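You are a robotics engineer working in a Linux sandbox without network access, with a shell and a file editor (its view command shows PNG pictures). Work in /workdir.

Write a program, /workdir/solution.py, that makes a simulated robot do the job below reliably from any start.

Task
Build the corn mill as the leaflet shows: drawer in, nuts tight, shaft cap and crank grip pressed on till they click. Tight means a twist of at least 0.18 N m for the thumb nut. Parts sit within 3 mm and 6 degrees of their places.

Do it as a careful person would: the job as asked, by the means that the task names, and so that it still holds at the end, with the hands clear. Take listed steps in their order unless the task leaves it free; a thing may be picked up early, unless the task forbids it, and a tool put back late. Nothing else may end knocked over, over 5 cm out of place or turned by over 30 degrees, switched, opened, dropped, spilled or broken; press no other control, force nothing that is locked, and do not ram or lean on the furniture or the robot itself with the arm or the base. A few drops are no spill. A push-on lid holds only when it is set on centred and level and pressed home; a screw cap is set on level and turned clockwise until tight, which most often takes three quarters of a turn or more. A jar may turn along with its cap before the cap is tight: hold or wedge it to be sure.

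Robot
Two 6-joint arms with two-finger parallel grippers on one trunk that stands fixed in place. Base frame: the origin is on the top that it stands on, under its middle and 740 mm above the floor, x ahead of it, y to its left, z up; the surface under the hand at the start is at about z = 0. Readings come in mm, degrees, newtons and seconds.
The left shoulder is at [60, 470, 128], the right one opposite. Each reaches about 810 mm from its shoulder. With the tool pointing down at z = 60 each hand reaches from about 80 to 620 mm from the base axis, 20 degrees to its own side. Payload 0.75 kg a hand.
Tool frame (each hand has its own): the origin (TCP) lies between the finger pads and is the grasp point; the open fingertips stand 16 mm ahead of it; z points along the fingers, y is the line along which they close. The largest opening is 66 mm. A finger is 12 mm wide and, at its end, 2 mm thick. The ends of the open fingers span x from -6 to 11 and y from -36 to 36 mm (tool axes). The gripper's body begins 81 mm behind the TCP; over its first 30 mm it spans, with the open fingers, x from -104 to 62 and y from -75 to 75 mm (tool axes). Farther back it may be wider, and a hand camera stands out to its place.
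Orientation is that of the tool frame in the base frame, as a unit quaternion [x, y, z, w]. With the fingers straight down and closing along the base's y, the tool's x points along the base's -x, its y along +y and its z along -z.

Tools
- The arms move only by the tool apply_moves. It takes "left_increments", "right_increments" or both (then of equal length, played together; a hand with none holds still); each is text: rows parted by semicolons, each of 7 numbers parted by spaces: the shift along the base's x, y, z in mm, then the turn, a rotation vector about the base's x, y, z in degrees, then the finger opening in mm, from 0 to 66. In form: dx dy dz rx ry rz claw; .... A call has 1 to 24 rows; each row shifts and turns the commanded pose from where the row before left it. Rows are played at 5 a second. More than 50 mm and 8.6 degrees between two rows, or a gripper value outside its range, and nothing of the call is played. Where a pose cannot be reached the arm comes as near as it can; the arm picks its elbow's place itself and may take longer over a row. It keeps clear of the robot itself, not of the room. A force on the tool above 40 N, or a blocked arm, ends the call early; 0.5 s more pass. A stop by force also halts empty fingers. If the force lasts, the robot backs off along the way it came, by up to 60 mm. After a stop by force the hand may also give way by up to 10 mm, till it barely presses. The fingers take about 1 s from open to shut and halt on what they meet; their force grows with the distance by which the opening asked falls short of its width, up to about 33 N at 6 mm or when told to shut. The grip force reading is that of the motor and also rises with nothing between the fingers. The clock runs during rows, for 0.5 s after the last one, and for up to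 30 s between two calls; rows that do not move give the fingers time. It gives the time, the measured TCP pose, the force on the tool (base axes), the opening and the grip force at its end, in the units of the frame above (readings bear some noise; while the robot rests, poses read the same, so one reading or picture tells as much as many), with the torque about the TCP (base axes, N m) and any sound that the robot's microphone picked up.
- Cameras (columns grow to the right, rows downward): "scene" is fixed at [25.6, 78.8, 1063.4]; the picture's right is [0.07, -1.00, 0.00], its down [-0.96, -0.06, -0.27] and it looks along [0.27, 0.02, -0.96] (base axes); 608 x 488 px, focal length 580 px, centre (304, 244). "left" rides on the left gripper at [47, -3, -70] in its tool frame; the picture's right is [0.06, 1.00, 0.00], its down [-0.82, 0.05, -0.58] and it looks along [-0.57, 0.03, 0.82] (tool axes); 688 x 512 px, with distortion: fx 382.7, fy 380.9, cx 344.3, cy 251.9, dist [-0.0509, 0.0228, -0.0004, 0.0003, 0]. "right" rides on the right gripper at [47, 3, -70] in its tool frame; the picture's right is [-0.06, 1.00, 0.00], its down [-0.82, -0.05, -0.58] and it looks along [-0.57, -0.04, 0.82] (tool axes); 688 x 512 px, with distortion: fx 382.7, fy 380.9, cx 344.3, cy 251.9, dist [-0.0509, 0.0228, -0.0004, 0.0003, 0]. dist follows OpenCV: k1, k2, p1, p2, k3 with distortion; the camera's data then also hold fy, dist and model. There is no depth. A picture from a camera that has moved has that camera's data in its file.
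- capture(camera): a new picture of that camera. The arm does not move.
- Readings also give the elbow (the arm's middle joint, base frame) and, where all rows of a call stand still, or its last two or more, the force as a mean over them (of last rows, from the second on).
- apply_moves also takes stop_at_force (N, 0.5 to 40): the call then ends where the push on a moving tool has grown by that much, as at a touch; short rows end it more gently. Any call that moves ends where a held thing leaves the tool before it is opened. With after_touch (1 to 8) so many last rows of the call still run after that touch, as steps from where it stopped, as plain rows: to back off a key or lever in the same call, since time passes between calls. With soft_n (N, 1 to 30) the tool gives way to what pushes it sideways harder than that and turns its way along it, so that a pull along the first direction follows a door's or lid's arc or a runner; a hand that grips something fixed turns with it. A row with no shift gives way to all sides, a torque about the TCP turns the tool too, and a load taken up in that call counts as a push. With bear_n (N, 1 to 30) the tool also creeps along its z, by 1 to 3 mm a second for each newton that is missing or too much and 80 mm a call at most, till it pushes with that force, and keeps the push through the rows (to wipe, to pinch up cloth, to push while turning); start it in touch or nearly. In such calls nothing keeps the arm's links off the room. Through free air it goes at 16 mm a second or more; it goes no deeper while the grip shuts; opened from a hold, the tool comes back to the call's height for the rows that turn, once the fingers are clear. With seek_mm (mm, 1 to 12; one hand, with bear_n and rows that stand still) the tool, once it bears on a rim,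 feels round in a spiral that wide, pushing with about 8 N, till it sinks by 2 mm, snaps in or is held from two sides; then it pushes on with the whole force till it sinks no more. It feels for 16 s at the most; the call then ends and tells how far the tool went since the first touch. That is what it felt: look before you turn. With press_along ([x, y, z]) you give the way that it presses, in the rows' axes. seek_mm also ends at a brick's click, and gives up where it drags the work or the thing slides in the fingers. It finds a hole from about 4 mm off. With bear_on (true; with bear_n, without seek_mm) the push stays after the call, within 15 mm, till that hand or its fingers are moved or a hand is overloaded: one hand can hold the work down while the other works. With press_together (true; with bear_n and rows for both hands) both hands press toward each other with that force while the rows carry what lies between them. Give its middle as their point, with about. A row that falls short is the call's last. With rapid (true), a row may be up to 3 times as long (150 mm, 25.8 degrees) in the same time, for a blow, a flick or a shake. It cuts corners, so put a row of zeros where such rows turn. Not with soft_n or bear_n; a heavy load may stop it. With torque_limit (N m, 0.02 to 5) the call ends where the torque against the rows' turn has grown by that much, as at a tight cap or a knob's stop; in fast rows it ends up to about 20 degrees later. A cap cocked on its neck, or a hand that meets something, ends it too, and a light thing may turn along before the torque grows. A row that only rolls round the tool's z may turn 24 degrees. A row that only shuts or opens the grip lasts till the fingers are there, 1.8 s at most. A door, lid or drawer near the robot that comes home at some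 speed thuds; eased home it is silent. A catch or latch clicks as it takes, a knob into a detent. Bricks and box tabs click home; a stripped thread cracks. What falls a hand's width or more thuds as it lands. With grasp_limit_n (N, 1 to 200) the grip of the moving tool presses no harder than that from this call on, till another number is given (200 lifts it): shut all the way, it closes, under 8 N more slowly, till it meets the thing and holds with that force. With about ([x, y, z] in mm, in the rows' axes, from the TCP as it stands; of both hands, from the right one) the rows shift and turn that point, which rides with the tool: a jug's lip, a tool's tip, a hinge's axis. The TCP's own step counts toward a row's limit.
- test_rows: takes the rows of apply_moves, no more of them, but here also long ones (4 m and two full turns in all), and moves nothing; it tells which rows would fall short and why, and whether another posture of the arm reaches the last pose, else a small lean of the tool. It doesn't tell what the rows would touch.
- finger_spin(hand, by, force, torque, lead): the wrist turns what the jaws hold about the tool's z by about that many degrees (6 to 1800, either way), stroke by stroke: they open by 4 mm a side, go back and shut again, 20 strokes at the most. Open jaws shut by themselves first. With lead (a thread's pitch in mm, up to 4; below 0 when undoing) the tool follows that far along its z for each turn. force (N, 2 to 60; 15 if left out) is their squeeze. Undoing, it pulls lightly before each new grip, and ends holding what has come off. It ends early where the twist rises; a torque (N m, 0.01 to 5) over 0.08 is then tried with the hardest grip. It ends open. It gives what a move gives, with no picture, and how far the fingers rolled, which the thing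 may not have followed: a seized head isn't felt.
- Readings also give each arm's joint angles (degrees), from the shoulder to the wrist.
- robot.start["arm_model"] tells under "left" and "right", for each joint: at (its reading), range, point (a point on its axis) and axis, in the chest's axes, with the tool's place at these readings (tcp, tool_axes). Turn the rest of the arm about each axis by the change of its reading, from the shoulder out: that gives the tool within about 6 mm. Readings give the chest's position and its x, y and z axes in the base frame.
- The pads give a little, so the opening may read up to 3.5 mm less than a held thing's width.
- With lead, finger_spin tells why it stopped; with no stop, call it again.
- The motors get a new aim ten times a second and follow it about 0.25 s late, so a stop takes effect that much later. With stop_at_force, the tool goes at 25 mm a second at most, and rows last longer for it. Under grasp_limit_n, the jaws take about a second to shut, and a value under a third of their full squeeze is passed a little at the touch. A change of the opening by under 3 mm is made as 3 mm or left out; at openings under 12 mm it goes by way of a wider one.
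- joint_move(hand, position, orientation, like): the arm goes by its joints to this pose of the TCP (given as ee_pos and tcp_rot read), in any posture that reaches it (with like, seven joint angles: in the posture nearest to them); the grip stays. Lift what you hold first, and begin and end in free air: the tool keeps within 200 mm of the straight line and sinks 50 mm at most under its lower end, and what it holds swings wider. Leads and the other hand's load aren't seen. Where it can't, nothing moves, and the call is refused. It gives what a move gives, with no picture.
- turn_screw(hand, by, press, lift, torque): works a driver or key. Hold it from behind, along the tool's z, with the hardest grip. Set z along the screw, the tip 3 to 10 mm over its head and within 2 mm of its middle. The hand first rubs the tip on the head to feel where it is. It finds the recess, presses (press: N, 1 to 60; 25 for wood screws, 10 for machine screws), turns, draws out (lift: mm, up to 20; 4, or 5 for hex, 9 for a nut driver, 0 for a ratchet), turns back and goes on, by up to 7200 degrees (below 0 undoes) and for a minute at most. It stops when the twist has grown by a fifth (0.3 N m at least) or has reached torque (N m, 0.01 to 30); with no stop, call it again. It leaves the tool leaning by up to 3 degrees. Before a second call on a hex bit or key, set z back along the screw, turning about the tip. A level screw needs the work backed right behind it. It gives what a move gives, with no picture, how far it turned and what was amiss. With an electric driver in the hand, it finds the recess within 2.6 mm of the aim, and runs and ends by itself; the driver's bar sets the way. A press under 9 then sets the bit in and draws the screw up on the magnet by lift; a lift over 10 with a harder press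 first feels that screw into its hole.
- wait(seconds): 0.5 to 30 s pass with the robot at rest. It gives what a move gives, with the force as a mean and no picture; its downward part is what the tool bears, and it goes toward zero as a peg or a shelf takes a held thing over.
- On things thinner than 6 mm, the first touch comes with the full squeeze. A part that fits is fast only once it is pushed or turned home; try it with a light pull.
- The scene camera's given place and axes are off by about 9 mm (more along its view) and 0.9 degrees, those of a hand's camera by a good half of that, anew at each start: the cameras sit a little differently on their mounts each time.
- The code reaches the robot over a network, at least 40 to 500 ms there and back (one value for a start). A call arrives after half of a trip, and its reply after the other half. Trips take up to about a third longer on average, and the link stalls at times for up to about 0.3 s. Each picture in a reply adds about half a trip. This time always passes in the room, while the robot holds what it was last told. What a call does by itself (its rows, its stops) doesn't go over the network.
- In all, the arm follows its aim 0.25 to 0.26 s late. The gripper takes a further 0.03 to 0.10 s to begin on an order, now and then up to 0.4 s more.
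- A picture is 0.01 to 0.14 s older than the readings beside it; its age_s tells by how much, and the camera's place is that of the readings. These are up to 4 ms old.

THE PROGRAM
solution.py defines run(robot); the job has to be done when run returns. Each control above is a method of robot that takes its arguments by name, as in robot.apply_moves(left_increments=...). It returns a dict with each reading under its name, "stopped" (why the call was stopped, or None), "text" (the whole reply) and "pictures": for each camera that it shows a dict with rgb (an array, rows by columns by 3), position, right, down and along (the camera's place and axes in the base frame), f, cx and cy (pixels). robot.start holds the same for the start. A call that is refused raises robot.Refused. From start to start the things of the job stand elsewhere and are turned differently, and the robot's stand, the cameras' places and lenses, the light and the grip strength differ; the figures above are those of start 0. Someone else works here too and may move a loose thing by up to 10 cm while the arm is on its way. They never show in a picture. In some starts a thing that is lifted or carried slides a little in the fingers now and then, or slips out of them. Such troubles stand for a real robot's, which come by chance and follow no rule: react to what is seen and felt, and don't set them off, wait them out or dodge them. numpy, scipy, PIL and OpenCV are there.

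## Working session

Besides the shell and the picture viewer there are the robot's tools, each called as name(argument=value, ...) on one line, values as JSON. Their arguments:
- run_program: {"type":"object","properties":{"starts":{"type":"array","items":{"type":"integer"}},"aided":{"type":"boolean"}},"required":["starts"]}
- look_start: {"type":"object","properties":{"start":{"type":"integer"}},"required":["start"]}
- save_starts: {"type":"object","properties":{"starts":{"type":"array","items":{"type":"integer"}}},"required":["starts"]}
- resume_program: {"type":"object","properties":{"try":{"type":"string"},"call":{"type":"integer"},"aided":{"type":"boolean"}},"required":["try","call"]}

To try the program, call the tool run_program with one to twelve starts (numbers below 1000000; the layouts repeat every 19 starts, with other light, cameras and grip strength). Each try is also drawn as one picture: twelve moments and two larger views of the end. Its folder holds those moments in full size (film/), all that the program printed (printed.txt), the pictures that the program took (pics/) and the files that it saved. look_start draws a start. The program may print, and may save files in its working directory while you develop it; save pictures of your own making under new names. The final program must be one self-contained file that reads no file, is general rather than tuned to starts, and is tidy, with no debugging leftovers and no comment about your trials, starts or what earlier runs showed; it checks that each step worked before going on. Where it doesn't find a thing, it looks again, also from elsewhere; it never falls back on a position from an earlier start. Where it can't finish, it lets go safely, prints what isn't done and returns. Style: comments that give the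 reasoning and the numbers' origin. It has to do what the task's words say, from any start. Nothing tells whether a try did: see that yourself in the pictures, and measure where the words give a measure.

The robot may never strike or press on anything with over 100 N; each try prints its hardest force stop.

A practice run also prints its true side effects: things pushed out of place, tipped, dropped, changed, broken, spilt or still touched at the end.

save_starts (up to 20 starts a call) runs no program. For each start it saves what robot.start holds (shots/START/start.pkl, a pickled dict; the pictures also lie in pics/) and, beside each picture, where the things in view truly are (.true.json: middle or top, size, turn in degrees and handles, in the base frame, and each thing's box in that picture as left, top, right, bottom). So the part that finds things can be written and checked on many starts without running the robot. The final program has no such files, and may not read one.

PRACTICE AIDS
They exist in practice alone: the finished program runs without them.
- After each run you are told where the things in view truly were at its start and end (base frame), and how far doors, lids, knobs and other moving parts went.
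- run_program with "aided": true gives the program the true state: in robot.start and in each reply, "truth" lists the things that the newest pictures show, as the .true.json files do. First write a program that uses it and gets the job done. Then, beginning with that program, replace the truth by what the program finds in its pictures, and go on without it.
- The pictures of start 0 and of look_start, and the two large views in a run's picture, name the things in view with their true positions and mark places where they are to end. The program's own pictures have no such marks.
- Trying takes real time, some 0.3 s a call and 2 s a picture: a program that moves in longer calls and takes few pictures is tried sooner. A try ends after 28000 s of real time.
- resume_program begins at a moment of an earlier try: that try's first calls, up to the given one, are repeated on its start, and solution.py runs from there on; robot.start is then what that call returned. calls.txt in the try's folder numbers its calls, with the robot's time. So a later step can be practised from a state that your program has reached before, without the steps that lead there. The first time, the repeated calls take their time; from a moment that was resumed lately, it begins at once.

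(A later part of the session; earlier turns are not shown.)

run_program(starts=[131,132,133,134,135,136,137,138,139,140,141,142])

```text
start 131: the program ran to its end; ended at 1929 s after 1310 calls; force stops 15, the hardest at 40 N; side effects: none; picture: runs/053_start131/film.png
truly, at the start (base frame, mm): mill body middle [358.0, -14.0, 92.0], turned -98.0 degrees; meal drawer middle [379.0, 330.0, 29.0], turned -90.0 degrees; burr shaft middle [422.0, -247.0, 67.0], turned -90.0 degrees; ring burr middle [422.0, -309.0, 24.0], turned -90.0 degrees; hopper middle [232.0, 366.0, 36.0], turned -105.0 degrees; brass pillar middle [297.0, -181.0, 43.0], turned -90.0 degrees; brass pillar middle [357.0, -182.0, 43.0], turned -90.0 degrees; mill bridge middle [370.0, 220.0, 10.0], turned -90.0 degrees; shaft collar middle [422.0, -182.0, 15.0], turned -90.0 degrees; crank middle [314.0, -312.0, 16.0], turned -90.0 degrees; thumb nut middle [277.0, -246.0, 12.0], turned -90.0 degrees; thumb nut middle [342.0, -247.0, 12.0], turned -90.0 degrees; shaft cap middle [225.0, 230.0, 13.0], turned -90.0 degrees; mill burr tray middle [322.0, -246.0, 10.0], turned -90.0 degrees; mill drawer tray middle [320.0, 290.0, 6.0], turned -90.0 degrees; corn mill leaflet middle [577.0, 310.0, 133.0], turned -90.0 degrees
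truly, at the end (base frame, mm): mill body middle [138.0, 92.0, 92.0], turned -99.0 degrees; meal drawer middle [117.0, 94.0, 38.0], turned -99.0 degrees; burr shaft middle [135.0, 91.0, 153.0], turned -38.0 degrees; hopper middle [134.0, 94.0, 118.0], turned -40.0 degrees; brass pillar middle [144.0, 149.0, 115.0], turned -122.0 degrees; brass pillar middle [126.0, 35.0, 115.0], turned 45.0 degrees; mill bridge middle [136.0, 91.0, 160.0], turned 171.0 degrees; shaft collar middle [135.0, 91.0, 177.0], turned -97.0 degrees; crank middle [111.0, 61.0, 199.0], turned -38.0 degrees; thumb nut middle [126.0, 35.0, 174.0], turned 42.0 degrees; crank grip middle [86.0, 28.0, 211.0], turned 20.0 degrees; shaft cap middle [135.0, 90.0, 215.0], turned -114.0 degrees; mill drawer tray middle [320.0, 292.0, 6.0], turned -90.0 degrees; mill burr tray middle [321.0, -247.0, 10.0], turned -90.0 degrees; dishcloth middle [272.0, -571.0, 18.0], its own corners [[263.0, -483.0, 3.0], [205.0, -606.0, 1.0], [315.0, -666.0, 1.0], [358.0, -457.0, 1.0]], 29% lying open; corn mill leaflet middle [577.0, 310.0, 133.0], turned -90.0 degrees
Trying again to set the crank on, since the crank is no longer where it was.
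The mill is built.

start 132: the program ran to its end; ended at 1880 s after 1211 calls; force stops 0; side effects: none; picture: runs/053_start132/film.png
truly, at the start (base frame, mm): mill body middle [337.0, 127.0, 92.0], turned -178.0 degrees; meal drawer middle [423.0, 423.0, 29.0], turned -88.0 degrees; burr spring middle [260.0, -130.0, 11.0], turned -90.0 degrees; burr shaft middle [470.0, -130.0, 67.0], turned -90.0 degrees; ring burr middle [470.0, -192.0, 24.0], turned -90.0 degrees; hopper middle [253.0, 448.0, 36.0], turned 73.0 degrees; brass pillar middle [345.0, -65.0, 43.0], turned -90.0 degrees; brass pillar middle [405.0, -65.0, 43.0], turned -90.0 degrees; mill bridge middle [417.0, 312.0, 10.0], turned -88.0 degrees; shaft collar middle [470.0, -65.0, 15.0], turned -90.0 degrees; crank middle [363.0, -196.0, 16.0], turned -90.0 degrees; thumb nut middle [325.0, -130.0, 12.0], turned -90.0 degrees; thumb nut middle [390.0, -130.0, 12.0], turned -90.0 degrees; crank grip middle [270.0, -65.0, 23.0], turned -90.0 degrees; shaft cap middle [272.0, 318.0, 13.0], turned -88.0 degrees; mill burr tray middle [370.0, -130.0, 10.0], turned -90.0 degrees
truly, at the end (base frame, mm): mill body middle [242.0, 147.0, 92.0], turned -166.0 degrees; meal drawer middle [239.0, 167.0, 38.0], turned -166.0 degrees; hopper middle [241.0, 150.0, 118.0], turned -174.0 degrees; brass pillar middle [298.0, 163.0, 115.0], turned 170.0 degrees; brass pillar middle [185.0, 135.0, 115.0], turned 38.0 degrees; mill bridge middle [241.0, 149.0, 160.0], turned -76.0 degrees; shaft collar middle [241.0, 150.0, 177.0], turned -15.0 degrees; crank middle [204.0, 159.0, 199.0], turned -104.0 degrees; thumb nut middle [298.0, 164.0, 174.0], turned -120.0 degrees;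 thumb nut middle [185.0, 135.0, 174.0], turned 50.0 degrees; crank grip middle [164.0, 169.0, 211.0], turned 17.0 degrees; shaft cap middle [240.0, 150.0, 215.0], turned -117.0 degrees; mill drawer tray middle [365.0, 381.0, 6.0], turned -88.0 degrees; dishcloth middle [322.0, -471.0, 18.0], its own corners [[313.0, -383.0, 3.0], [255.0, -506.0, 1.0], [365.0, -566.0, 1.0], [408.0, -357.0, 1.0]], 29% lying open; mill burr tray middle [370.0, -130.0, 10.0], turned -90.0 degrees; corn mill leaflet middle [627.0, 410.0, 133.0], turned -90.0 degrees
The mill is built.

start 133: the program ran to its end; ended at 2165 s after 1191 calls; force stops 0; side effects: none; picture: runs/053_start133/film.png
truly, at the start (base frame, mm): mill body middle [337.0, 116.0, 92.0], turned 178.0 degrees; meal drawer middle [379.0, 380.0, 29.0], turned -90.0 degrees; burr spring middle [219.0, -166.0, 11.0], turned -85.0 degrees; burr shaft middle [428.0, -148.0, 67.0], turned -85.0 degrees; ring burr middle [434.0, -210.0, 24.0], turned -85.0 degrees; hopper middle [230.0, 366.0, 36.0], turned 150.0 degrees; brass pillar middle [298.0, -94.0, 43.0], turned -85.0 degrees; brass pillar middle [358.0, -89.0, 43.0], turned -85.0 degrees; mill bridge middle [370.0, 270.0, 10.0], turned -90.0 degrees; shaft collar middle [423.0, -84.0, 15.0], turned -85.0 degrees; crank middle [327.0, -223.0, 16.0], turned -85.0 degrees; thumb nut middle [284.0, -161.0, 12.0], turned -85.0 degrees; thumb nut middle [349.0, -155.0, 12.0], turned -85.0 degrees; crank grip middle [224.0, -100.0, 23.0], turned -85.0 degrees; shaft cap middle [225.0, 280.0, 13.0], turned -90.0 degrees; mill burr tray middle [329.0, -157.0, 10.0], turned -85.0 degrees
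truly, at the end (base frame, mm): mill body middle [133.0, 109.0, 92.0], turned -137.0 degrees; meal drawer middle [118.0, 124.0, 38.0], turned -137.0 degrees; burr shaft middle [130.0, 111.0, 153.0], turned -78.0 degrees; ring burr middle [131.0, 112.0, 96.0], turned -79.0 degrees; hopper middle [132.0, 112.0, 118.0], turned -90.0 degrees; brass pillar middle [173.0, 152.0, 115.0], turned -159.0 degrees; brass pillar middle [88.0, 72.0, 115.0], turned 21.0 degrees; mill bridge middle [131.0, 111.0, 160.0], turned 133.0 degrees; shaft collar middle [131.0, 111.0, 177.0], turned -148.0 degrees; crank middle [93.0, 103.0, 199.0], turned -78.0 degrees; thumb nut middle [173.0, 151.0, 174.0], turned -178.0 degrees; thumb nut middle [88.0, 72.0, 174.0], turned 23.0 degrees; crank grip middle [53.0, 94.0, 212.0], turned -13.0 degrees; shaft cap middle [130.0, 111.0, 215.0], turned -122.0 degrees; mill drawer tray middle [320.0, 340.0, 6.0], turned -90.0 degrees; dishcloth middle [273.0, -520.0, 18.0], its own corners [[263.0, -433.0, 3.0], [205.0, -556.0, 1.0], [315.0, -616.0, 1.0], [358.0, -406.0, 1.0]], 29% lying open
Trying again to set the hopper on, since the hopper is no longer where it was.
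Trying again to set the first pillar on, since the pillar slipped out of the left hand.
The mill is built.

start 134: the program ran to its end; ended at 3181 s after 1601 calls; force stops 0; side effects: none; picture: runs/053_start134/film.png
truly, at the start (base frame, mm): mill body middle [378.0, 32.0, 92.0], turned 14.0 degrees; meal drawer middle [429.0, 330.0, 29.0], turned -90.0 degrees; burr spring middle [262.0, -232.0, 11.0], turned -90.0 degrees; burr shaft middle [472.0, -233.0, 67.0], turned -90.0 degrees; ring burr middle [472.0, -295.0, 24.0], turned -90.0 degrees; hopper middle [157.0, 315.0, 32.0], turned -140.0 degrees; brass pillar middle [348.0, -168.0, 43.0], turned -90.0 degrees; brass pillar middle [408.0, -168.0, 43.0], turned -90.0 degrees; mill bridge middle [420.0, 220.0, 10.0], turned -90.0 degrees; shaft collar middle [473.0, -168.0, 15.0], turned -90.0 degrees; crank middle [365.0, -299.0, 16.0], turned -90.0 degrees; thumb nut middle [327.0, -233.0, 12.0], turned -90.0 degrees; thumb nut middle [392.0, -233.0, 12.0], turned -90.0 degrees; crank grip middle [273.0, -167.0, 23.0], turned -90.0 degrees; shaft cap middle [275.0, 230.0, 13.0], turned -90.0 degrees; mill burr tray middle [372.0, -233.0, 10.0], turned -90.0 degrees
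truly, at the end (base frame, mm): mill body middle [140.0, 119.0, 92.0], turned -8.0 degrees; meal drawer middle [136.0, 98.0, 38.0], turned -8.0 degrees; burr shaft middle [139.0, 116.0, 153.0], turned -68.0 degrees; ring burr middle [140.0, 117.0, 96.0], turned -49.0 degrees; hopper middle [140.0, 117.0, 118.0], turned 5.0 degrees; brass pillar middle [336.0, -183.0, 51.0], turned -85.0 degrees; brass pillar middle [197.0, 108.0, 115.0], turned 150.0 degrees; mill bridge middle [420.0, 223.0, 10.0], turned -91.0 degrees; shaft collar middle [469.0, -169.0, 15.0], turned -89.0 degrees; crank middle [363.0, -301.0, 16.0], turned -89.0 degrees; thumb nut middle [325.0, -236.0, 12.0], turned -89.0 degrees; thumb nut middle [390.0, -235.0, 12.0], turned -89.0 degrees; crank grip middle [269.0, -171.0, 23.0], turned -89.0 degrees; shaft cap middle [275.0, 237.0, 13.0], turned -91.0 degrees; mill burr tray middle [370.0, -235.0, 10.0], turned -89.0 degrees; dishcloth middle [323.0, -570.0, 18.0], its own corners [[313.0, -483.0, 3.0], [255.0, -606.0, 1.0], [365.0, -666.0, 1.0], [408.0, -456.0, 1.0]], 29% lying open
Trying again to set the second pillar on, since the pillar slipped out of the right hand.
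Trying again to set the second pillar on, since the pillar slipped out of the right hand.
Trying again to set the second pillar on, since these are not found on the table: pillar.
Trying again to set the second pillar on, since these are not found on the table: pillar.
Trying again to set the second pillar on, since these are not found on the table: pillar.
Trying again to set the second pillar on, since these are not found on the table: pillar.
Trying again to set the second pillar on, since these are not found on the table: pillar.
Trying again to set the second pillar on, since these are not found on the table: pillar.
Trying again to set the second pillar on, since these are not found on the table: pillar.
Stopped, since these are not found on the table: pillar. Not done: set the second pillar on; set the bridge on; tighten the first nut; tighten the second nut; set the collar on; set the crank on; press the shaft cap on; press the crank grip on; turn the crank to its place; see that the drawer has stayed in.

start 135: the program ran to its end; ended at 1630 s after 1061 calls; force stops 0; side effects: none; picture: runs/053_start135/film.png
truly, at the start (base frame, mm): mill body middle [351.0, 132.0, 92.0], turned -78.0 degrees; meal drawer middle [427.0, 425.0, 29.0], turned -91.0 degrees; burr spring middle [260.0, -130.0, 11.0], turned -90.0 degrees; burr shaft middle [470.0, -130.0, 67.0], turned -90.0 degrees; ring burr middle [470.0, -192.0, 24.0], turned -90.0 degrees; hopper middle [252.0, 459.0, 36.0], turned 158.0 degrees; brass pillar middle [345.0, -65.0, 43.0], turned -90.0 degrees; brass pillar middle [405.0, -65.0, 43.0], turned -90.0 degrees; mill bridge middle [415.0, 315.0, 10.0], turned -91.0 degrees; shaft collar middle [470.0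, -65.0, 15.0], turned -90.0 degrees; crank middle [363.0, -196.0, 16.0], turned -90.0 degrees; thumb nut middle [325.0, -130.0, 12.0], turned -90.0 degrees; thumb nut middle [390.0, -130.0, 12.0], turned -90.0 degrees; crank grip middle [270.0, -65.0, 23.0], turned -90.0 degrees; shaft cap middle [271.0, 328.0, 13.0], turned -91.0 degrees; mill burr tray middle [370.0, -130.0, 10.0], turned -90.0 degrees
truly, at the end (base frame, mm): mill body middle [261.0, 166.0, 92.0], turned -75.0 degrees; meal drawer middle [241.0, 163.0, 38.0], turned -75.0 degrees; hopper middle [257.0, 167.0, 118.0], turned -156.0 degrees; brass pillar middle [242.0, 222.0, 115.0], turned -53.0 degrees; brass pillar middle [274.0, 110.0, 115.0], turned 114.0 degrees; mill bridge middle [258.0, 166.0, 160.0], turned -165.0 degrees; thumb nut middle [243.0, 222.0, 174.0], turned -50.0 degrees; mill drawer tray middle [366.0, 386.0, 6.0], turned -91.0 degrees; dishcloth middle [322.0, -471.0, 18.0], its own corners [[313.0, -383.0, 3.0], [255.0, -506.0, 1.0], [365.0, -566.0, 1.0], [408.0, -357.0, 1.0]], 29% lying open; mill burr tray middle [370.0, -130.0, 10.0], turned -90.0 degrees; corn mill leaflet middle [629.0, 430.0, 133.0], turned -90.0 degrees
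The mill is built.

start 136: the program ran to its end; ended at 1759 s after 1207 calls; force stops 0; side effects: none; picture: runs/053_start136/film.png
truly, at the start (base frame, mm): mill body middle [364.0, 113.0, 92.0], turned -31.0 degrees; meal drawer middle [429.0, 430.0, 29.0], turned -90.0 degrees; burr spring middle [260.0, -130.0, 11.0], turned -90.0 degrees; burr shaft middle [470.0, -130.0, 67.0], turned -90.0 degrees; ring burr middle [470.0, -192.0, 24.0], turned -90.0 degrees; hopper middle [253.0, 457.0, 36.0], turned 121.0 degrees; brass pillar middle [345.0, -65.0, 43.0], turned -90.0 degrees; brass pillar middle [405.0, -65.0, 43.0], turned -90.0 degrees; mill bridge middle [420.0, 320.0, 10.0], turned -90.0 degrees; shaft collar middle [470.0, -65.0, 15.0], turned -90.0 degrees; crank middle [363.0, -196.0, 16.0], turned -90.0 degrees; thumb nut middle [325.0, -130.0, 12.0], turned -90.0 degrees; thumb nut middle [390.0, -130.0, 12.0], turned -90.0 degrees; crank grip middle [270.0, -65.0, 23.0], turned -90.0 degrees; shaft cap middle [275.0, 330.0, 13.0], turned -90.0 degrees; mill burr tray middle [370.0, -130.0, 10.0], turned -90.0 degrees
truly, at the end (base frame, mm): mill body middle [260.0, 160.0, 92.0], turned -36.0 degrees; meal drawer middle [247.0, 145.0, 38.0], turned -36.0 degrees; burr shaft middle [259.0, 158.0, 153.0], turned -36.0 degrees; hopper middle [258.0, 158.0, 118.0], turned -34.0 degrees; brass pillar middle [211.0, 192.0, 115.0], turned -27.0 degrees; brass pillar middle [305.0, 124.0, 115.0], turned -178.0 degrees; mill bridge middle [259.0, 158.0, 160.0], turned -126.0 degrees; shaft collar middle [259.0, 158.0, 177.0], turned 9.0 degrees; crank middle [274.0, 123.0, 199.0], turned 24.0 degrees; thumb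 nut middle [211.0, 192.0, 174.0], turned -10.0 degrees; thumb nut middle [306.0, 124.0, 174.0], turned -174.0 degrees; crank grip middle [291.0, 85.0, 211.0], turned 115.0 degrees; shaft cap middle [259.0, 157.0, 215.0], turned -132.0 degrees; dishcloth middle [323.0, -470.0, 18.0], its own corners [[313.0, -383.0, 3.0], [255.0, -506.0, 1.0], [365.0, -566.0, 1.0], [408.0, -356.0, 1.0]], 29% lying open; mill drawer tray middle [369.0, 390.0, 6.0], turned -90.0 degrees; mill burr tray middle [370.0, -131.0, 10.0], turned -90.0 degrees
Trying again to press the shaft cap on, since the shaft cap is no longer where it was.
The mill is built.

start 137: the program ran to its end; ended at 1979 s after 1304 calls; force stops 2, the hardest at 40 N; side effects: none; picture: runs/053_start137/film.png
truly, at the start (base frame, mm): mill body middle [433.0, -10.0, 92.0], turned 102.0 degrees; meal drawer middle [430.0, 330.0, 29.0], turned -90.0 degrees; burr spring middle [266.0, -236.0, 11.0], turned -88.0 degrees; burr shaft middle [476.0, -228.0, 67.0], turned -88.0 degrees; ring burr middle [479.0, -290.0, 24.0], turned -88.0 degrees; hopper middle [154.0, 320.0, 32.0], turned 138.0 degrees; brass pillar middle [349.0, -168.0, 43.0], turned -88.0 degrees; brass pillar middle [409.0, -166.0, 43.0], turned -88.0 degrees; mill bridge middle [420.0, 220.0, 10.0], turned -90.0 degrees; shaft collar middle [474.0, -163.0, 15.0], turned -88.0 degrees; crank middle [371.0, -298.0, 16.0], turned -88.0 degrees; thumb nut middle [331.0, -234.0, 12.0], turned -88.0 degrees; thumb nut middle [396.0, -231.0, 12.0], turned -88.0 degrees; crank grip middle [274.0, -171.0, 23.0], turned -88.0 degrees; shaft cap middle [275.0, 230.0, 13.0], turned -90.0 degrees; mill burr tray middle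 [376.0, -232.0, 10.0], turned -88.0 degrees
truly, at the end (base frame, mm): mill body middle [137.0, 131.0, 92.0], turned -179.0 degrees; meal drawer middle [136.0, 151.0, 38.0], turned -179.0 degrees; burr shaft middle [136.0, 134.0, 153.0], turned -57.0 degrees; ring burr middle [136.0, 134.0, 96.0], turned -29.0 degrees; hopper middle [137.0, 134.0, 118.0], turned -58.0 degrees; brass pillar middle [195.0, 134.0, 115.0], turned 157.0 degrees; brass pillar middle [79.0, 133.0, 115.0], turned -23.0 degrees; mill bridge middle [137.0, 134.0, 160.0], turned -89.0 degrees; shaft collar middle [136.0, 135.0, 177.0], turned -70.0 degrees; crank middle [102.0, 152.0, 199.0], turned -117.0 degrees; thumb nut middle [195.0, 135.0, 174.0], turned 147.0 degrees; thumb nut middle [79.0, 133.0, 174.0], turned -6.0 degrees; crank grip middle [65.0, 171.0, 211.0], turned -57.0 degrees; shaft cap middle [135.0, 135.0, 215.0], turned -117.0 degrees; mill drawer tray middle [370.0, 290.0, 6.0], turned -90.0 degrees; mill burr tray middle [376.0, -232.0, 10.0], turned -88.0 degrees
The mill is built.

start 138: the program ran to its end; ended at 2019 s after 1241 calls; force stops 0; side effects: none; picture: runs/053_start138/film.png
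truly, at the start (base frame, mm): mill body middle [394.0, 107.0, 92.0], turned -167.0 degrees; meal drawer middle [430.0, 430.0, 29.0], turned -90.0 degrees; burr spring middle [260.0, -130.0, 11.0], turned -90.0 degrees; burr shaft middle [470.0, -130.0, 67.0], turned -90.0 degrees; ring burr middle [470.0, -192.0, 24.0], turned -90.0 degrees; hopper middle [235.0, 539.0, 32.0], turned 150.0 degrees; brass pillar middle [345.0, -65.0, 43.0], turned -90.0 degrees; brass pillar middle [405.0, -65.0, 43.0], turned -90.0 degrees; mill bridge middle [420.0, 320.0, 10.0], turned -90.0 degrees; shaft collar middle [470.0, -65.0, 15.0], turned -90.0 degrees; crank middle [363.0, -196.0, 16.0], turned -90.0 degrees; thumb nut middle [325.0, -130.0, 12.0], turned -90.0 degrees; thumb nut middle [390.0, -130.0, 12.0], turned -90.0 degrees; crank grip middle [270.0, -65.0, 23.0], turned -90.0 degrees; shaft cap middle [275.0, 330.0, 13.0], turned -90.0 degrees; mill burr tray middle [370.0, -130.0, 10.0], turned -90.0 degrees
truly, at the end (base frame, mm): mill body middle [111.0, 112.0, 92.0], turned -130.0 degrees; meal drawer middle [96.0, 127.0, 38.0], turned -130.0 degrees; hopper middle [109.0, 114.0, 118.0], turned -116.0 degrees; brass pillar middle [147.0, 158.0, 115.0], turned -165.0 degrees; brass pillar middle [72.0, 70.0, 115.0], turned 30.0 degrees; mill bridge middle [109.0, 114.0, 160.0], turned 140.0 degrees; shaft collar middle [108.0, 114.0, 177.0], turned -130.0 degrees; crank middle [72.0, 102.0, 199.0], turned -71.0 degrees; thumb nut middle [146.0, 159.0, 174.0], turned -156.0 degrees; thumb nut middle [71.0, 70.0, 174.0], turned 50.0 degrees; crank grip middle [33.0, 88.0, 211.0], turned -10.0 degrees; shaft cap middle [107.0, 114.0, 215.0], turned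 -145.0 degrees; mill drawer tray middle [370.0, 390.0, 6.0], turned -90.0 degrees; dishcloth middle [322.0, -471.0, 18.0], its own corners [[313.0, -383.0, 3.0], [255.0, -506.0, 1.0], [365.0, -566.0, 1.0], [408.0, -357.0, 1.0]], 29% lying open; mill burr tray middle [369.0, -131.0, 10.0], turned -90.0 degrees; corn mill leaflet middle [632.0, 399.0, 133.0], turned -90.0 degrees
Trying again to set the crank on, since the crank slipped out of the left hand.
The mill is built.

start 139: the program ran to its end; ended at 2050 s after 1203 calls; force stops 0; side effects: none; picture: runs/053_start139/film.png
truly, at the start (base frame, mm): mill body middle [317.0, 130.0, 92.0], turned -77.0 degrees; meal drawer middle [379.0, 430.0, 29.0], turned -90.0 degrees; burr spring middle [210.0, -130.0, 11.0], turned -90.0 degrees; burr shaft middle [420.0, -130.0, 67.0], turned -90.0 degrees; ring burr middle [420.0, -192.0, 24.0], turned -90.0 degrees; hopper middle [235.0, 435.0, 36.0], turned -90.0 degrees; brass pillar middle [295.0, -65.0, 43.0], turned -90.0 degrees; brass pillar middle [355.0, -65.0, 43.0], turned -90.0 degrees; mill bridge middle [370.0, 320.0, 10.0], turned -90.0 degrees; shaft collar middle [420.0, -65.0, 15.0], turned -90.0 degrees; crank middle [313.0, -196.0, 16.0], turned -90.0 degrees; thumb nut middle [275.0, -130.0, 12.0], turned -90.0 degrees; thumb nut middle [340.0, -130.0, 12.0], turned -90.0 degrees; crank grip middle [220.0, -65.0, 23.0], turned -90.0 degrees; shaft cap middle [225.0, 330.0, 13.0], turned -90.0 degrees; mill burr tray middle [320.0, -130.0, 10.0], turned -90.0 degrees
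truly, at the end (base frame, mm): mill body middle [276.0, 161.0, 92.0], turned -86.0 degrees; meal drawer middle [255.0, 159.0, 38.0], turned -86.0 degrees; burr shaft middle [273.0, 160.0, 153.0], turned -26.0 degrees; hopper middle [272.0, 162.0, 118.0], turned 77.0 degrees; brass pillar middle [269.0, 219.0, 115.0], turned -65.0 degrees; brass pillar middle [276.0, 102.0, 115.0], turned 116.0 degrees; mill bridge middle [273.0, 161.0, 160.0], turned -176.0 degrees; shaft collar middle [273.0, 160.0, 177.0], turned -41.0 degrees; crank middle [256.0, 126.0, 199.0], turned -26.0 degrees; thumb nut middle [269.0, 219.0, 174.0], turned -63.0 degrees; thumb nut middle [276.0, 103.0, 174.0], turned 162.0 degrees; crank grip middle [238.0, 89.0, 211.0], turned 50.0 degrees; shaft cap middle [273.0, 159.0, 215.0], turned -116.0 degrees; mill drawer tray middle [320.0, 390.0, 6.0], turned -90.0 degrees; dishcloth middle [273.0, -470.0, 18.0], its own corners [[263.0, -383.0, 3.0], [205.0, -506.0, 1.0], [315.0, -566.0, 1.0], [358.0, -356.0, 1.0]], 29% lying open; mill burr tray middle [320.0, -130.0, 10.0], turned -90.0 degrees
The mill is built.

start 140: the program ran to its end; ended at 2207 s after 1163 calls; force stops 0; side effects: none; picture: runs/053_start140/film.png
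truly, at the start (base frame, mm): mill body middle [336.0, 54.0, 92.0], turned -145.0 degrees; meal drawer middle [420.0, 333.0, 29.0], turned -87.0 degrees; burr spring middle [260.0, -227.0, 11.0], turned -90.0 degrees; burr shaft middle [470.0, -226.0, 67.0], turned -90.0 degrees; ring burr middle [471.0, -288.0, 24.0], turned -90.0 degrees; hopper middle [248.0, 328.0, 36.0], turned -53.0 degrees; brass pillar middle [345.0, -162.0, 43.0], turned -90.0 degrees; brass pillar middle [405.0, -162.0, 43.0], turned -90.0 degrees; mill bridge middle [417.0, 223.0, 10.0], turned -87.0 degrees; shaft collar middle [470.0, -161.0, 15.0], turned -90.0 degrees; crank middle [363.0, -293.0, 16.0], turned -90.0 degrees; thumb nut middle [325.0, -227.0, 12.0], turned -90.0 degrees; thumb nut middle [390.0, -227.0, 12.0], turned -90.0 degrees; crank grip middle [270.0, -162.0, 23.0], turned -90.0 degrees; shaft cap middle [272.0, 224.0, 13.0], turned -87.0 degrees; mill burr tray middle [370.0, -227.0, 10.0], turned -90.0 degrees
truly, at the end (base frame, mm): mill body middle [107.0, 109.0, 92.0], turned -147.0 degrees; meal drawer middle [94.0, 126.0, 38.0], turned -147.0 degrees; burr shaft middle [104.0, 112.0, 153.0], turned -26.0 degrees; ring burr middle [105.0, 112.0, 96.0], turned -87.0 degrees; hopper middle [106.0, 113.0, 118.0], turned 81.0 degrees; brass pillar middle [154.0, 143.0, 115.0], turned -147.0 degrees; brass pillar middle [56.0, 79.0, 115.0], turned 34.0 degrees; mill bridge middle [105.0, 112.0, 160.0], turned 123.0 degrees; shaft collar middle [104.0, 112.0, 177.0], turned -85.0 degrees; crank middle [66.0, 110.0, 199.0], turned -86.0 degrees; thumb nut middle [154.0, 143.0, 174.0], turned -163.0 degrees; thumb nut middle [56.0, 80.0, 174.0], turned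 22.0 degrees; crank grip middle [25.0, 107.0, 211.0], turned -10.0 degrees; shaft cap middle [103.0, 113.0, 215.0], turned -126.0 degrees; mill drawer tray middle [363.0, 290.0, 6.0], turned -87.0 degrees; mill burr tray middle [370.0, -227.0, 10.0], turned -90.0 degrees
Trying again to set the crank on, since the crank sticks on the shaft.
The mill is built.

start 141: the program ran to its end; ended at 2230 s after 1348 calls; force stops 0; side effects: none; picture: runs/053_start141/film.png
truly, at the start (base frame, mm): mill body middle [307.0, 10.0, 92.0], turned -123.0 degrees; meal drawer middle [429.0, 330.0, 29.0], turned -90.0 degrees; burr spring middle [258.0, -229.0, 11.0], turned -93.0 degrees; burr shaft middle [468.0, -238.0, 67.0], turned -93.0 degrees; ring burr middle [465.0, -300.0, 24.0], turned -93.0 degrees; hopper middle [144.0, 311.0, 32.0], turned -148.0 degrees; brass pillar middle [346.0, -168.0, 43.0], turned -93.0 degrees; brass pillar middle [406.0, -171.0, 43.0], turned -93.0 degrees; mill bridge middle [420.0, 220.0, 10.0], turned -90.0 degrees; shaft collar middle [471.0, -174.0, 15.0], turned -93.0 degrees; crank middle [357.0, -299.0, 16.0], turned -93.0 degrees; thumb nut middle [323.0, -232.0, 12.0], turned -93.0 degrees; thumb nut middle [388.0, -235.0, 12.0], turned -93.0 degrees; crank grip middle [271.0, -164.0, 23.0], turned -93.0 degrees; shaft cap middle [275.0, 230.0, 13.0], turned -90.0 degrees; mill drawer tray middle [370.0, 290.0, 6.0], turned -90.0 degrees
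truly, at the end (base frame, mm): mill body middle [117.0, 90.0, 92.0], turned -150.0 degrees; meal drawer middle [106.0, 108.0, 38.0], turned -150.0 degrees; burr shaft middle [116.0, 93.0, 153.0], turned -88.0 degrees; hopper middle [115.0, 92.0, 118.0], turned 33.0 degrees; brass pillar middle [166.0, 123.0, 115.0], turned -171.0 degrees; brass pillar middle [65.0, 64.0, 115.0], turned 9.0 degrees; mill bridge middle [116.0, 93.0, 160.0], turned 120.0 degrees; shaft collar middle [116.0, 93.0, 177.0], turned -96.0 degrees; crank middle [78.0, 92.0, 199.0], turned -88.0 degrees; thumb nut middle [166.0, 122.0, 174.0], turned -179.0 degrees; thumb nut middle [66.0, 64.0, 174.0], turned -34.0 degrees; crank grip middle [36.0, 90.0, 212.0], turned -32.0 degrees; shaft cap middle [115.0, 93.0, 215.0], turned -131.0 degrees; mill drawer tray middle [370.0, 290.0, 6.0], turned -90.0 degrees; mill burr tray middle [367.0, -235.0, 10.0], turned -92.0 degrees; dishcloth middle [323.0, -570.0, 18.0], its own corners [[313.0, -483.0, 3.0], [255.0, -606.0, 1.0], [365.0, -666.0, 1.0], [408.0, -456.0, 1.0]], 29% lying open
Trying again to set the spring on, since the spring is no longer where it was.
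Trying again to set the first pillar on, since the pillar slipped out of the left hand.
Trying again to tighten the first nut, since the thumb nut slipped out of the right hand.
Trying again to tighten the first nut, since the fingers did not close on the thumb nut.
Trying again to tighten the second nut, since the fingers did not close on the thumb nut.
The mill is built.

start 142: the program ran to its end; ended at 1758 s after 1154 calls; force stops 0; side effects: none; picture: runs/053_start142/film.png
truly, at the start (base frame, mm): mill body middle [355.0, 48.0, 92.0], turned -132.0 degrees; meal drawer middle [380.0, 380.0, 29.0], turned -90.0 degrees; burr spring middle [210.0, -180.0, 11.0], turned -90.0 degrees; burr shaft middle [420.0, -180.0, 67.0], turned -90.0 degrees; ring burr middle [420.0, -242.0, 24.0], turned -90.0 degrees; hopper middle [141.0, 321.0, 32.0], turned -29.0 degrees; brass pillar middle [295.0, -115.0, 43.0], turned -90.0 degrees; brass pillar middle [355.0, -115.0, 43.0], turned -90.0 degrees; mill bridge middle [370.0, 270.0, 10.0], turned -90.0 degrees; shaft collar middle [420.0, -115.0, 15.0], turned -90.0 degrees; crank middle [313.0, -246.0, 16.0], turned -90.0 degrees; thumb nut middle [275.0, -180.0, 12.0], turned -90.0 degrees; thumb nut middle [340.0, -180.0, 12.0], turned -90.0 degrees; crank grip middle [220.0, -115.0, 23.0], turned -90.0 degrees; shaft cap middle [225.0, 280.0, 13.0], turned -90.0 degrees; mill burr tray middle [320.0, -180.0, 10.0], turned -90.0 degrees
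truly, at the end (base frame, mm): mill body middle [119.0, 101.0, 92.0], turned -142.0 degrees; meal drawer middle [105.0, 117.0, 38.0], turned -142.0 degrees; burr shaft middle [116.0, 103.0, 153.0], turned -81.0 degrees; hopper middle [118.0, 104.0, 118.0], turned 138.0 degrees; brass pillar middle [163.0, 140.0, 115.0], turned -165.0 degrees; brass pillar middle [71.0, 68.0, 115.0], turned 16.0 degrees; mill bridge middle [117.0, 103.0, 160.0], turned 128.0 degrees; shaft collar middle [116.0, 103.0, 177.0], turned -97.0 degrees; crank middle [78.0, 97.0, 198.0], turned -81.0 degrees; thumb nut middle [163.0, 139.0, 174.0], turned -165.0 degrees; thumb nut middle [71.0, 68.0, 174.0], turned 11.0 degrees; crank grip middle [37.0, 91.0, 211.0], turned -22.0 degrees; shaft cap middle [114.0, 103.0, 215.0], turned -125.0 degrees; mill drawer tray middle [320.0, 340.0, 6.0], turned -90.0 degrees; dishcloth middle [272.0, -521.0, 18.0], its own corners [[263.0, -433.0, 3.0], [205.0, -556.0, 1.0], [315.0, -616.0, 1.0], [358.0, -407.0, 1.0]], 29% lying open; mill burr tray middle [319.0, -181.0, 10.0], turned -90.0 degrees
Trying again to set the crank on, since the crank is no longer where it was.
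The mill is built.
```

```bash
cd /workdir; cmp solution.py /tmp/final_candidate_053.py && cmp solution.py runs/053_start135/solution.py && echo "solution.py = tested file"
python3 - <<'EOF'
import cv2,glob,numpy as np
def last(s,hand,k): return sorted(glob.glob(f'runs/053_start{s}/pics/*_{hand}.png'),key=lambda f:int(f.split('/')[-1].split('_')[0]))[-k]
fs=[sorted(glob.glob('runs/053_start135/film/*.png'))[-1],last(135,'left',2),last(135,'left',3),sorted(glob.glob('runs/053_start134/film/*.png'))[-1]]
R=sorted(glob.glob('runs/053_start134/pics/*_right.png'),key=lambda f:int(f.split('/')[-1].split('_')[0]))
print(fs,[f.split('/')[-1][:-10] for f in R])
fs+= [R[-3],R[-6]]
ims=[cv2.resize(cv2.imread(f),(560,430),interpolation=cv2.INTER_AREA) for f in fs]
cv2.imwrite('/tmp/a.png',np.vstack([np.hstack(ims[:3]),np.hstack(ims[3:])]))
EOF
```

```text
solution.py = tested file
['runs/053_start135/film/11_1630s.png', 'runs/053_start135/pics/1118_left.png', 'runs/053_start135/pics/1116_left.png', 'runs/053_start134/film/11_3181s.png'] ['000', '021', '023', '026', '034', '036', '039', '041', '044', '060', '062', '329', '339', '391', '401', '443', '455', '562', '573', '618', '630', '632', '634', '637', '639', '650', '652', '654', '656', '658', '660', '662', '664', '667', '669', '671', '673', '675', '679', '681', '683', '685', '687', '689', '691', '694', '696', '698', '700', '702', '704', '706', '708', '711', '713', '715', '717', '719', '721', '723', '725', '727', '729', '741', '743', '745', '747', '755', '757', '759', '761', '770', '772', '774', '789', '791', '793', '795', '797', '799', '801', '804', '806', '808', '810', '812', '814', '818', '820', '822', '824', '826', '828', '830', '832', '835', '837', '839', '841', '843', '845', '847', '849', '851', '862', '864', '866', '869', '877',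 '879', '881', '883', '891', '893', '895', '911', '913', '915', '917', '919', '921', '923', '925', '927', '929', '931', '933', '935', '937', '939', '941', '943', '946', '948', '950', '952', '954', '956', '958', '960', '962', '964', '966', '968', '970', '972', '974', '976', '978', '990', '992', '994', '996', '1004', '1006', '1008', '1010', '1018', '1020', '1022', '1038', '1040', '1042', '1044', '1046', '1048', '1050', '1052', '1054', '1056', '1058', '1060', '1062', '1064', '1066', '1068', '1070', '1073', '1075', '1077', '1079', '1081', '1083', '1085', '1087', '1089', '1091', '1093', '1095', '1097', '1108', '1112', '1114', '1116', '1125', '1127', '1129', '1131', '1139', '1141', '1143', '1158', '1160', '1162', '1164', '1166', '1168', '1171', '1173', '1175', '1177', '1179', '1181', '1183', '1185', '1187', '1189', '1191', '1193', '1195', '1197', '1199', '1201', '1203', '1205', '1207', '1209', '1211', '1213', '1215', '1217', '1229', '1231', '1233', '1235', '1243', '1245', '1247', '1249', '1257', '1259', '1267', '1283', '1285', '1287', '1289', '1291', '1293', '1295', '1297', '1299', '1301', '1303', '1305', '1307', '1309', '1311', '1313', '1315', '1317', '1319', '1321', '1323', '1325', '1327', '1329', '1331', '1333', '1335', '1337', '1340', '1344', '1355', '1359', '1361', '1363', '1371', '1373', '1375', '1377', '1385', '1387', '1389', '1391', '1393', '1409', '1411', '1413', '1415', '1417', '1419', '1421', '1423', '1425', '1427', '1429', '1431', '1433', '1435', '1437', '1439', '1441', '1443', '1445', '1447', '1449', '1451', '1453', '1455', '1457', '1459', '1461', '1463', '1465', '1468', '1470', '1472', '1474', '1476', '1478', '1480', '1482', '1484', '1495', '1499', '1501', '1503', '1511', '1513', '1515', '1517', '1525', '1527', '1529', '1531', '1534', '1549', '1551', '1553', '1555',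 '1557', '1559', '1561', '1563', '1565', '1567', '1569', '1571', '1573', '1575', '1577', '1579', '1581', '1583', '1585', '1587', '1589', '1591', '1593', '1595', '1597', '1599', '1602', '1604', '1606', '1608', '1610', '1614', '1616', '1618', '1629', '1633', '1635', '1637', '1645', '1647', '1649', '1651', '1658', '1660', '1662']
```

View /tmp/a.png

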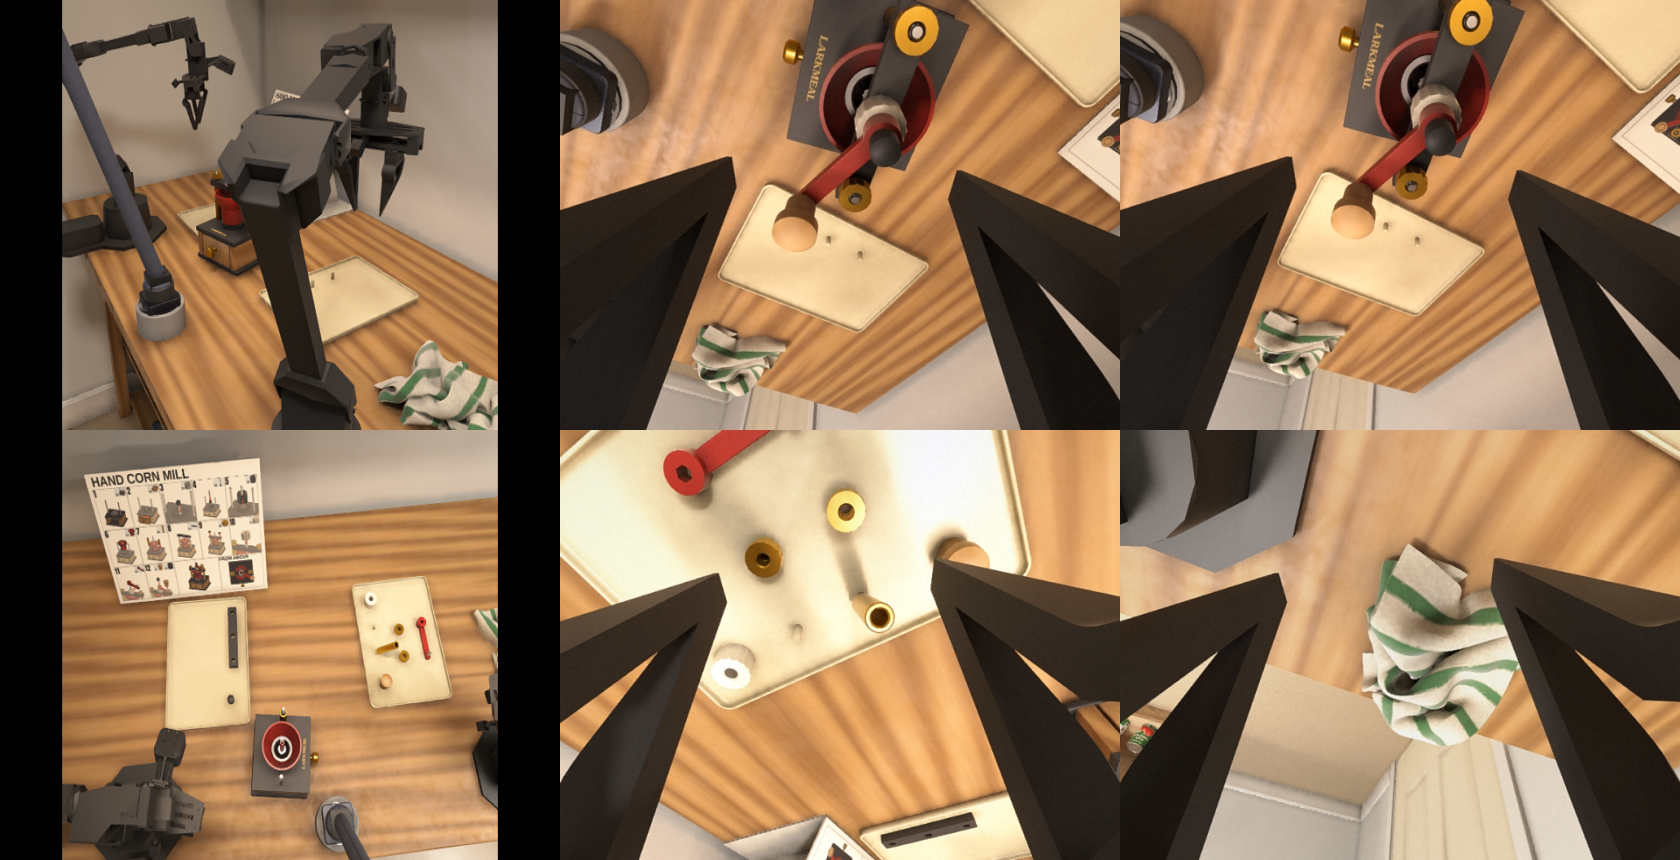

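```bash
cd /workdir && cmp solution.py /tmp/final_candidate_053.py && echo "identical to tested file" && python3 -m py_compile solution.py && wc -l solution.py && grep -nE "open\(|pickle|imwrite|imread|np\.load|np\.save|\.true\.json|\"truth\"|'truth'" solution.py; grep -nE "^(import|from) " solution.py; ls -d */ | head -80
```

```text
identical to tested file
2712 solution.py
9:import contextlib
10:import functools
11:import itertools
13:import cv2
14:import numpy as np
15:from scipy.spatial.transform import Rotation
__pycache__/
dev/
pics/
runs/
shots/
src/
start0/
```

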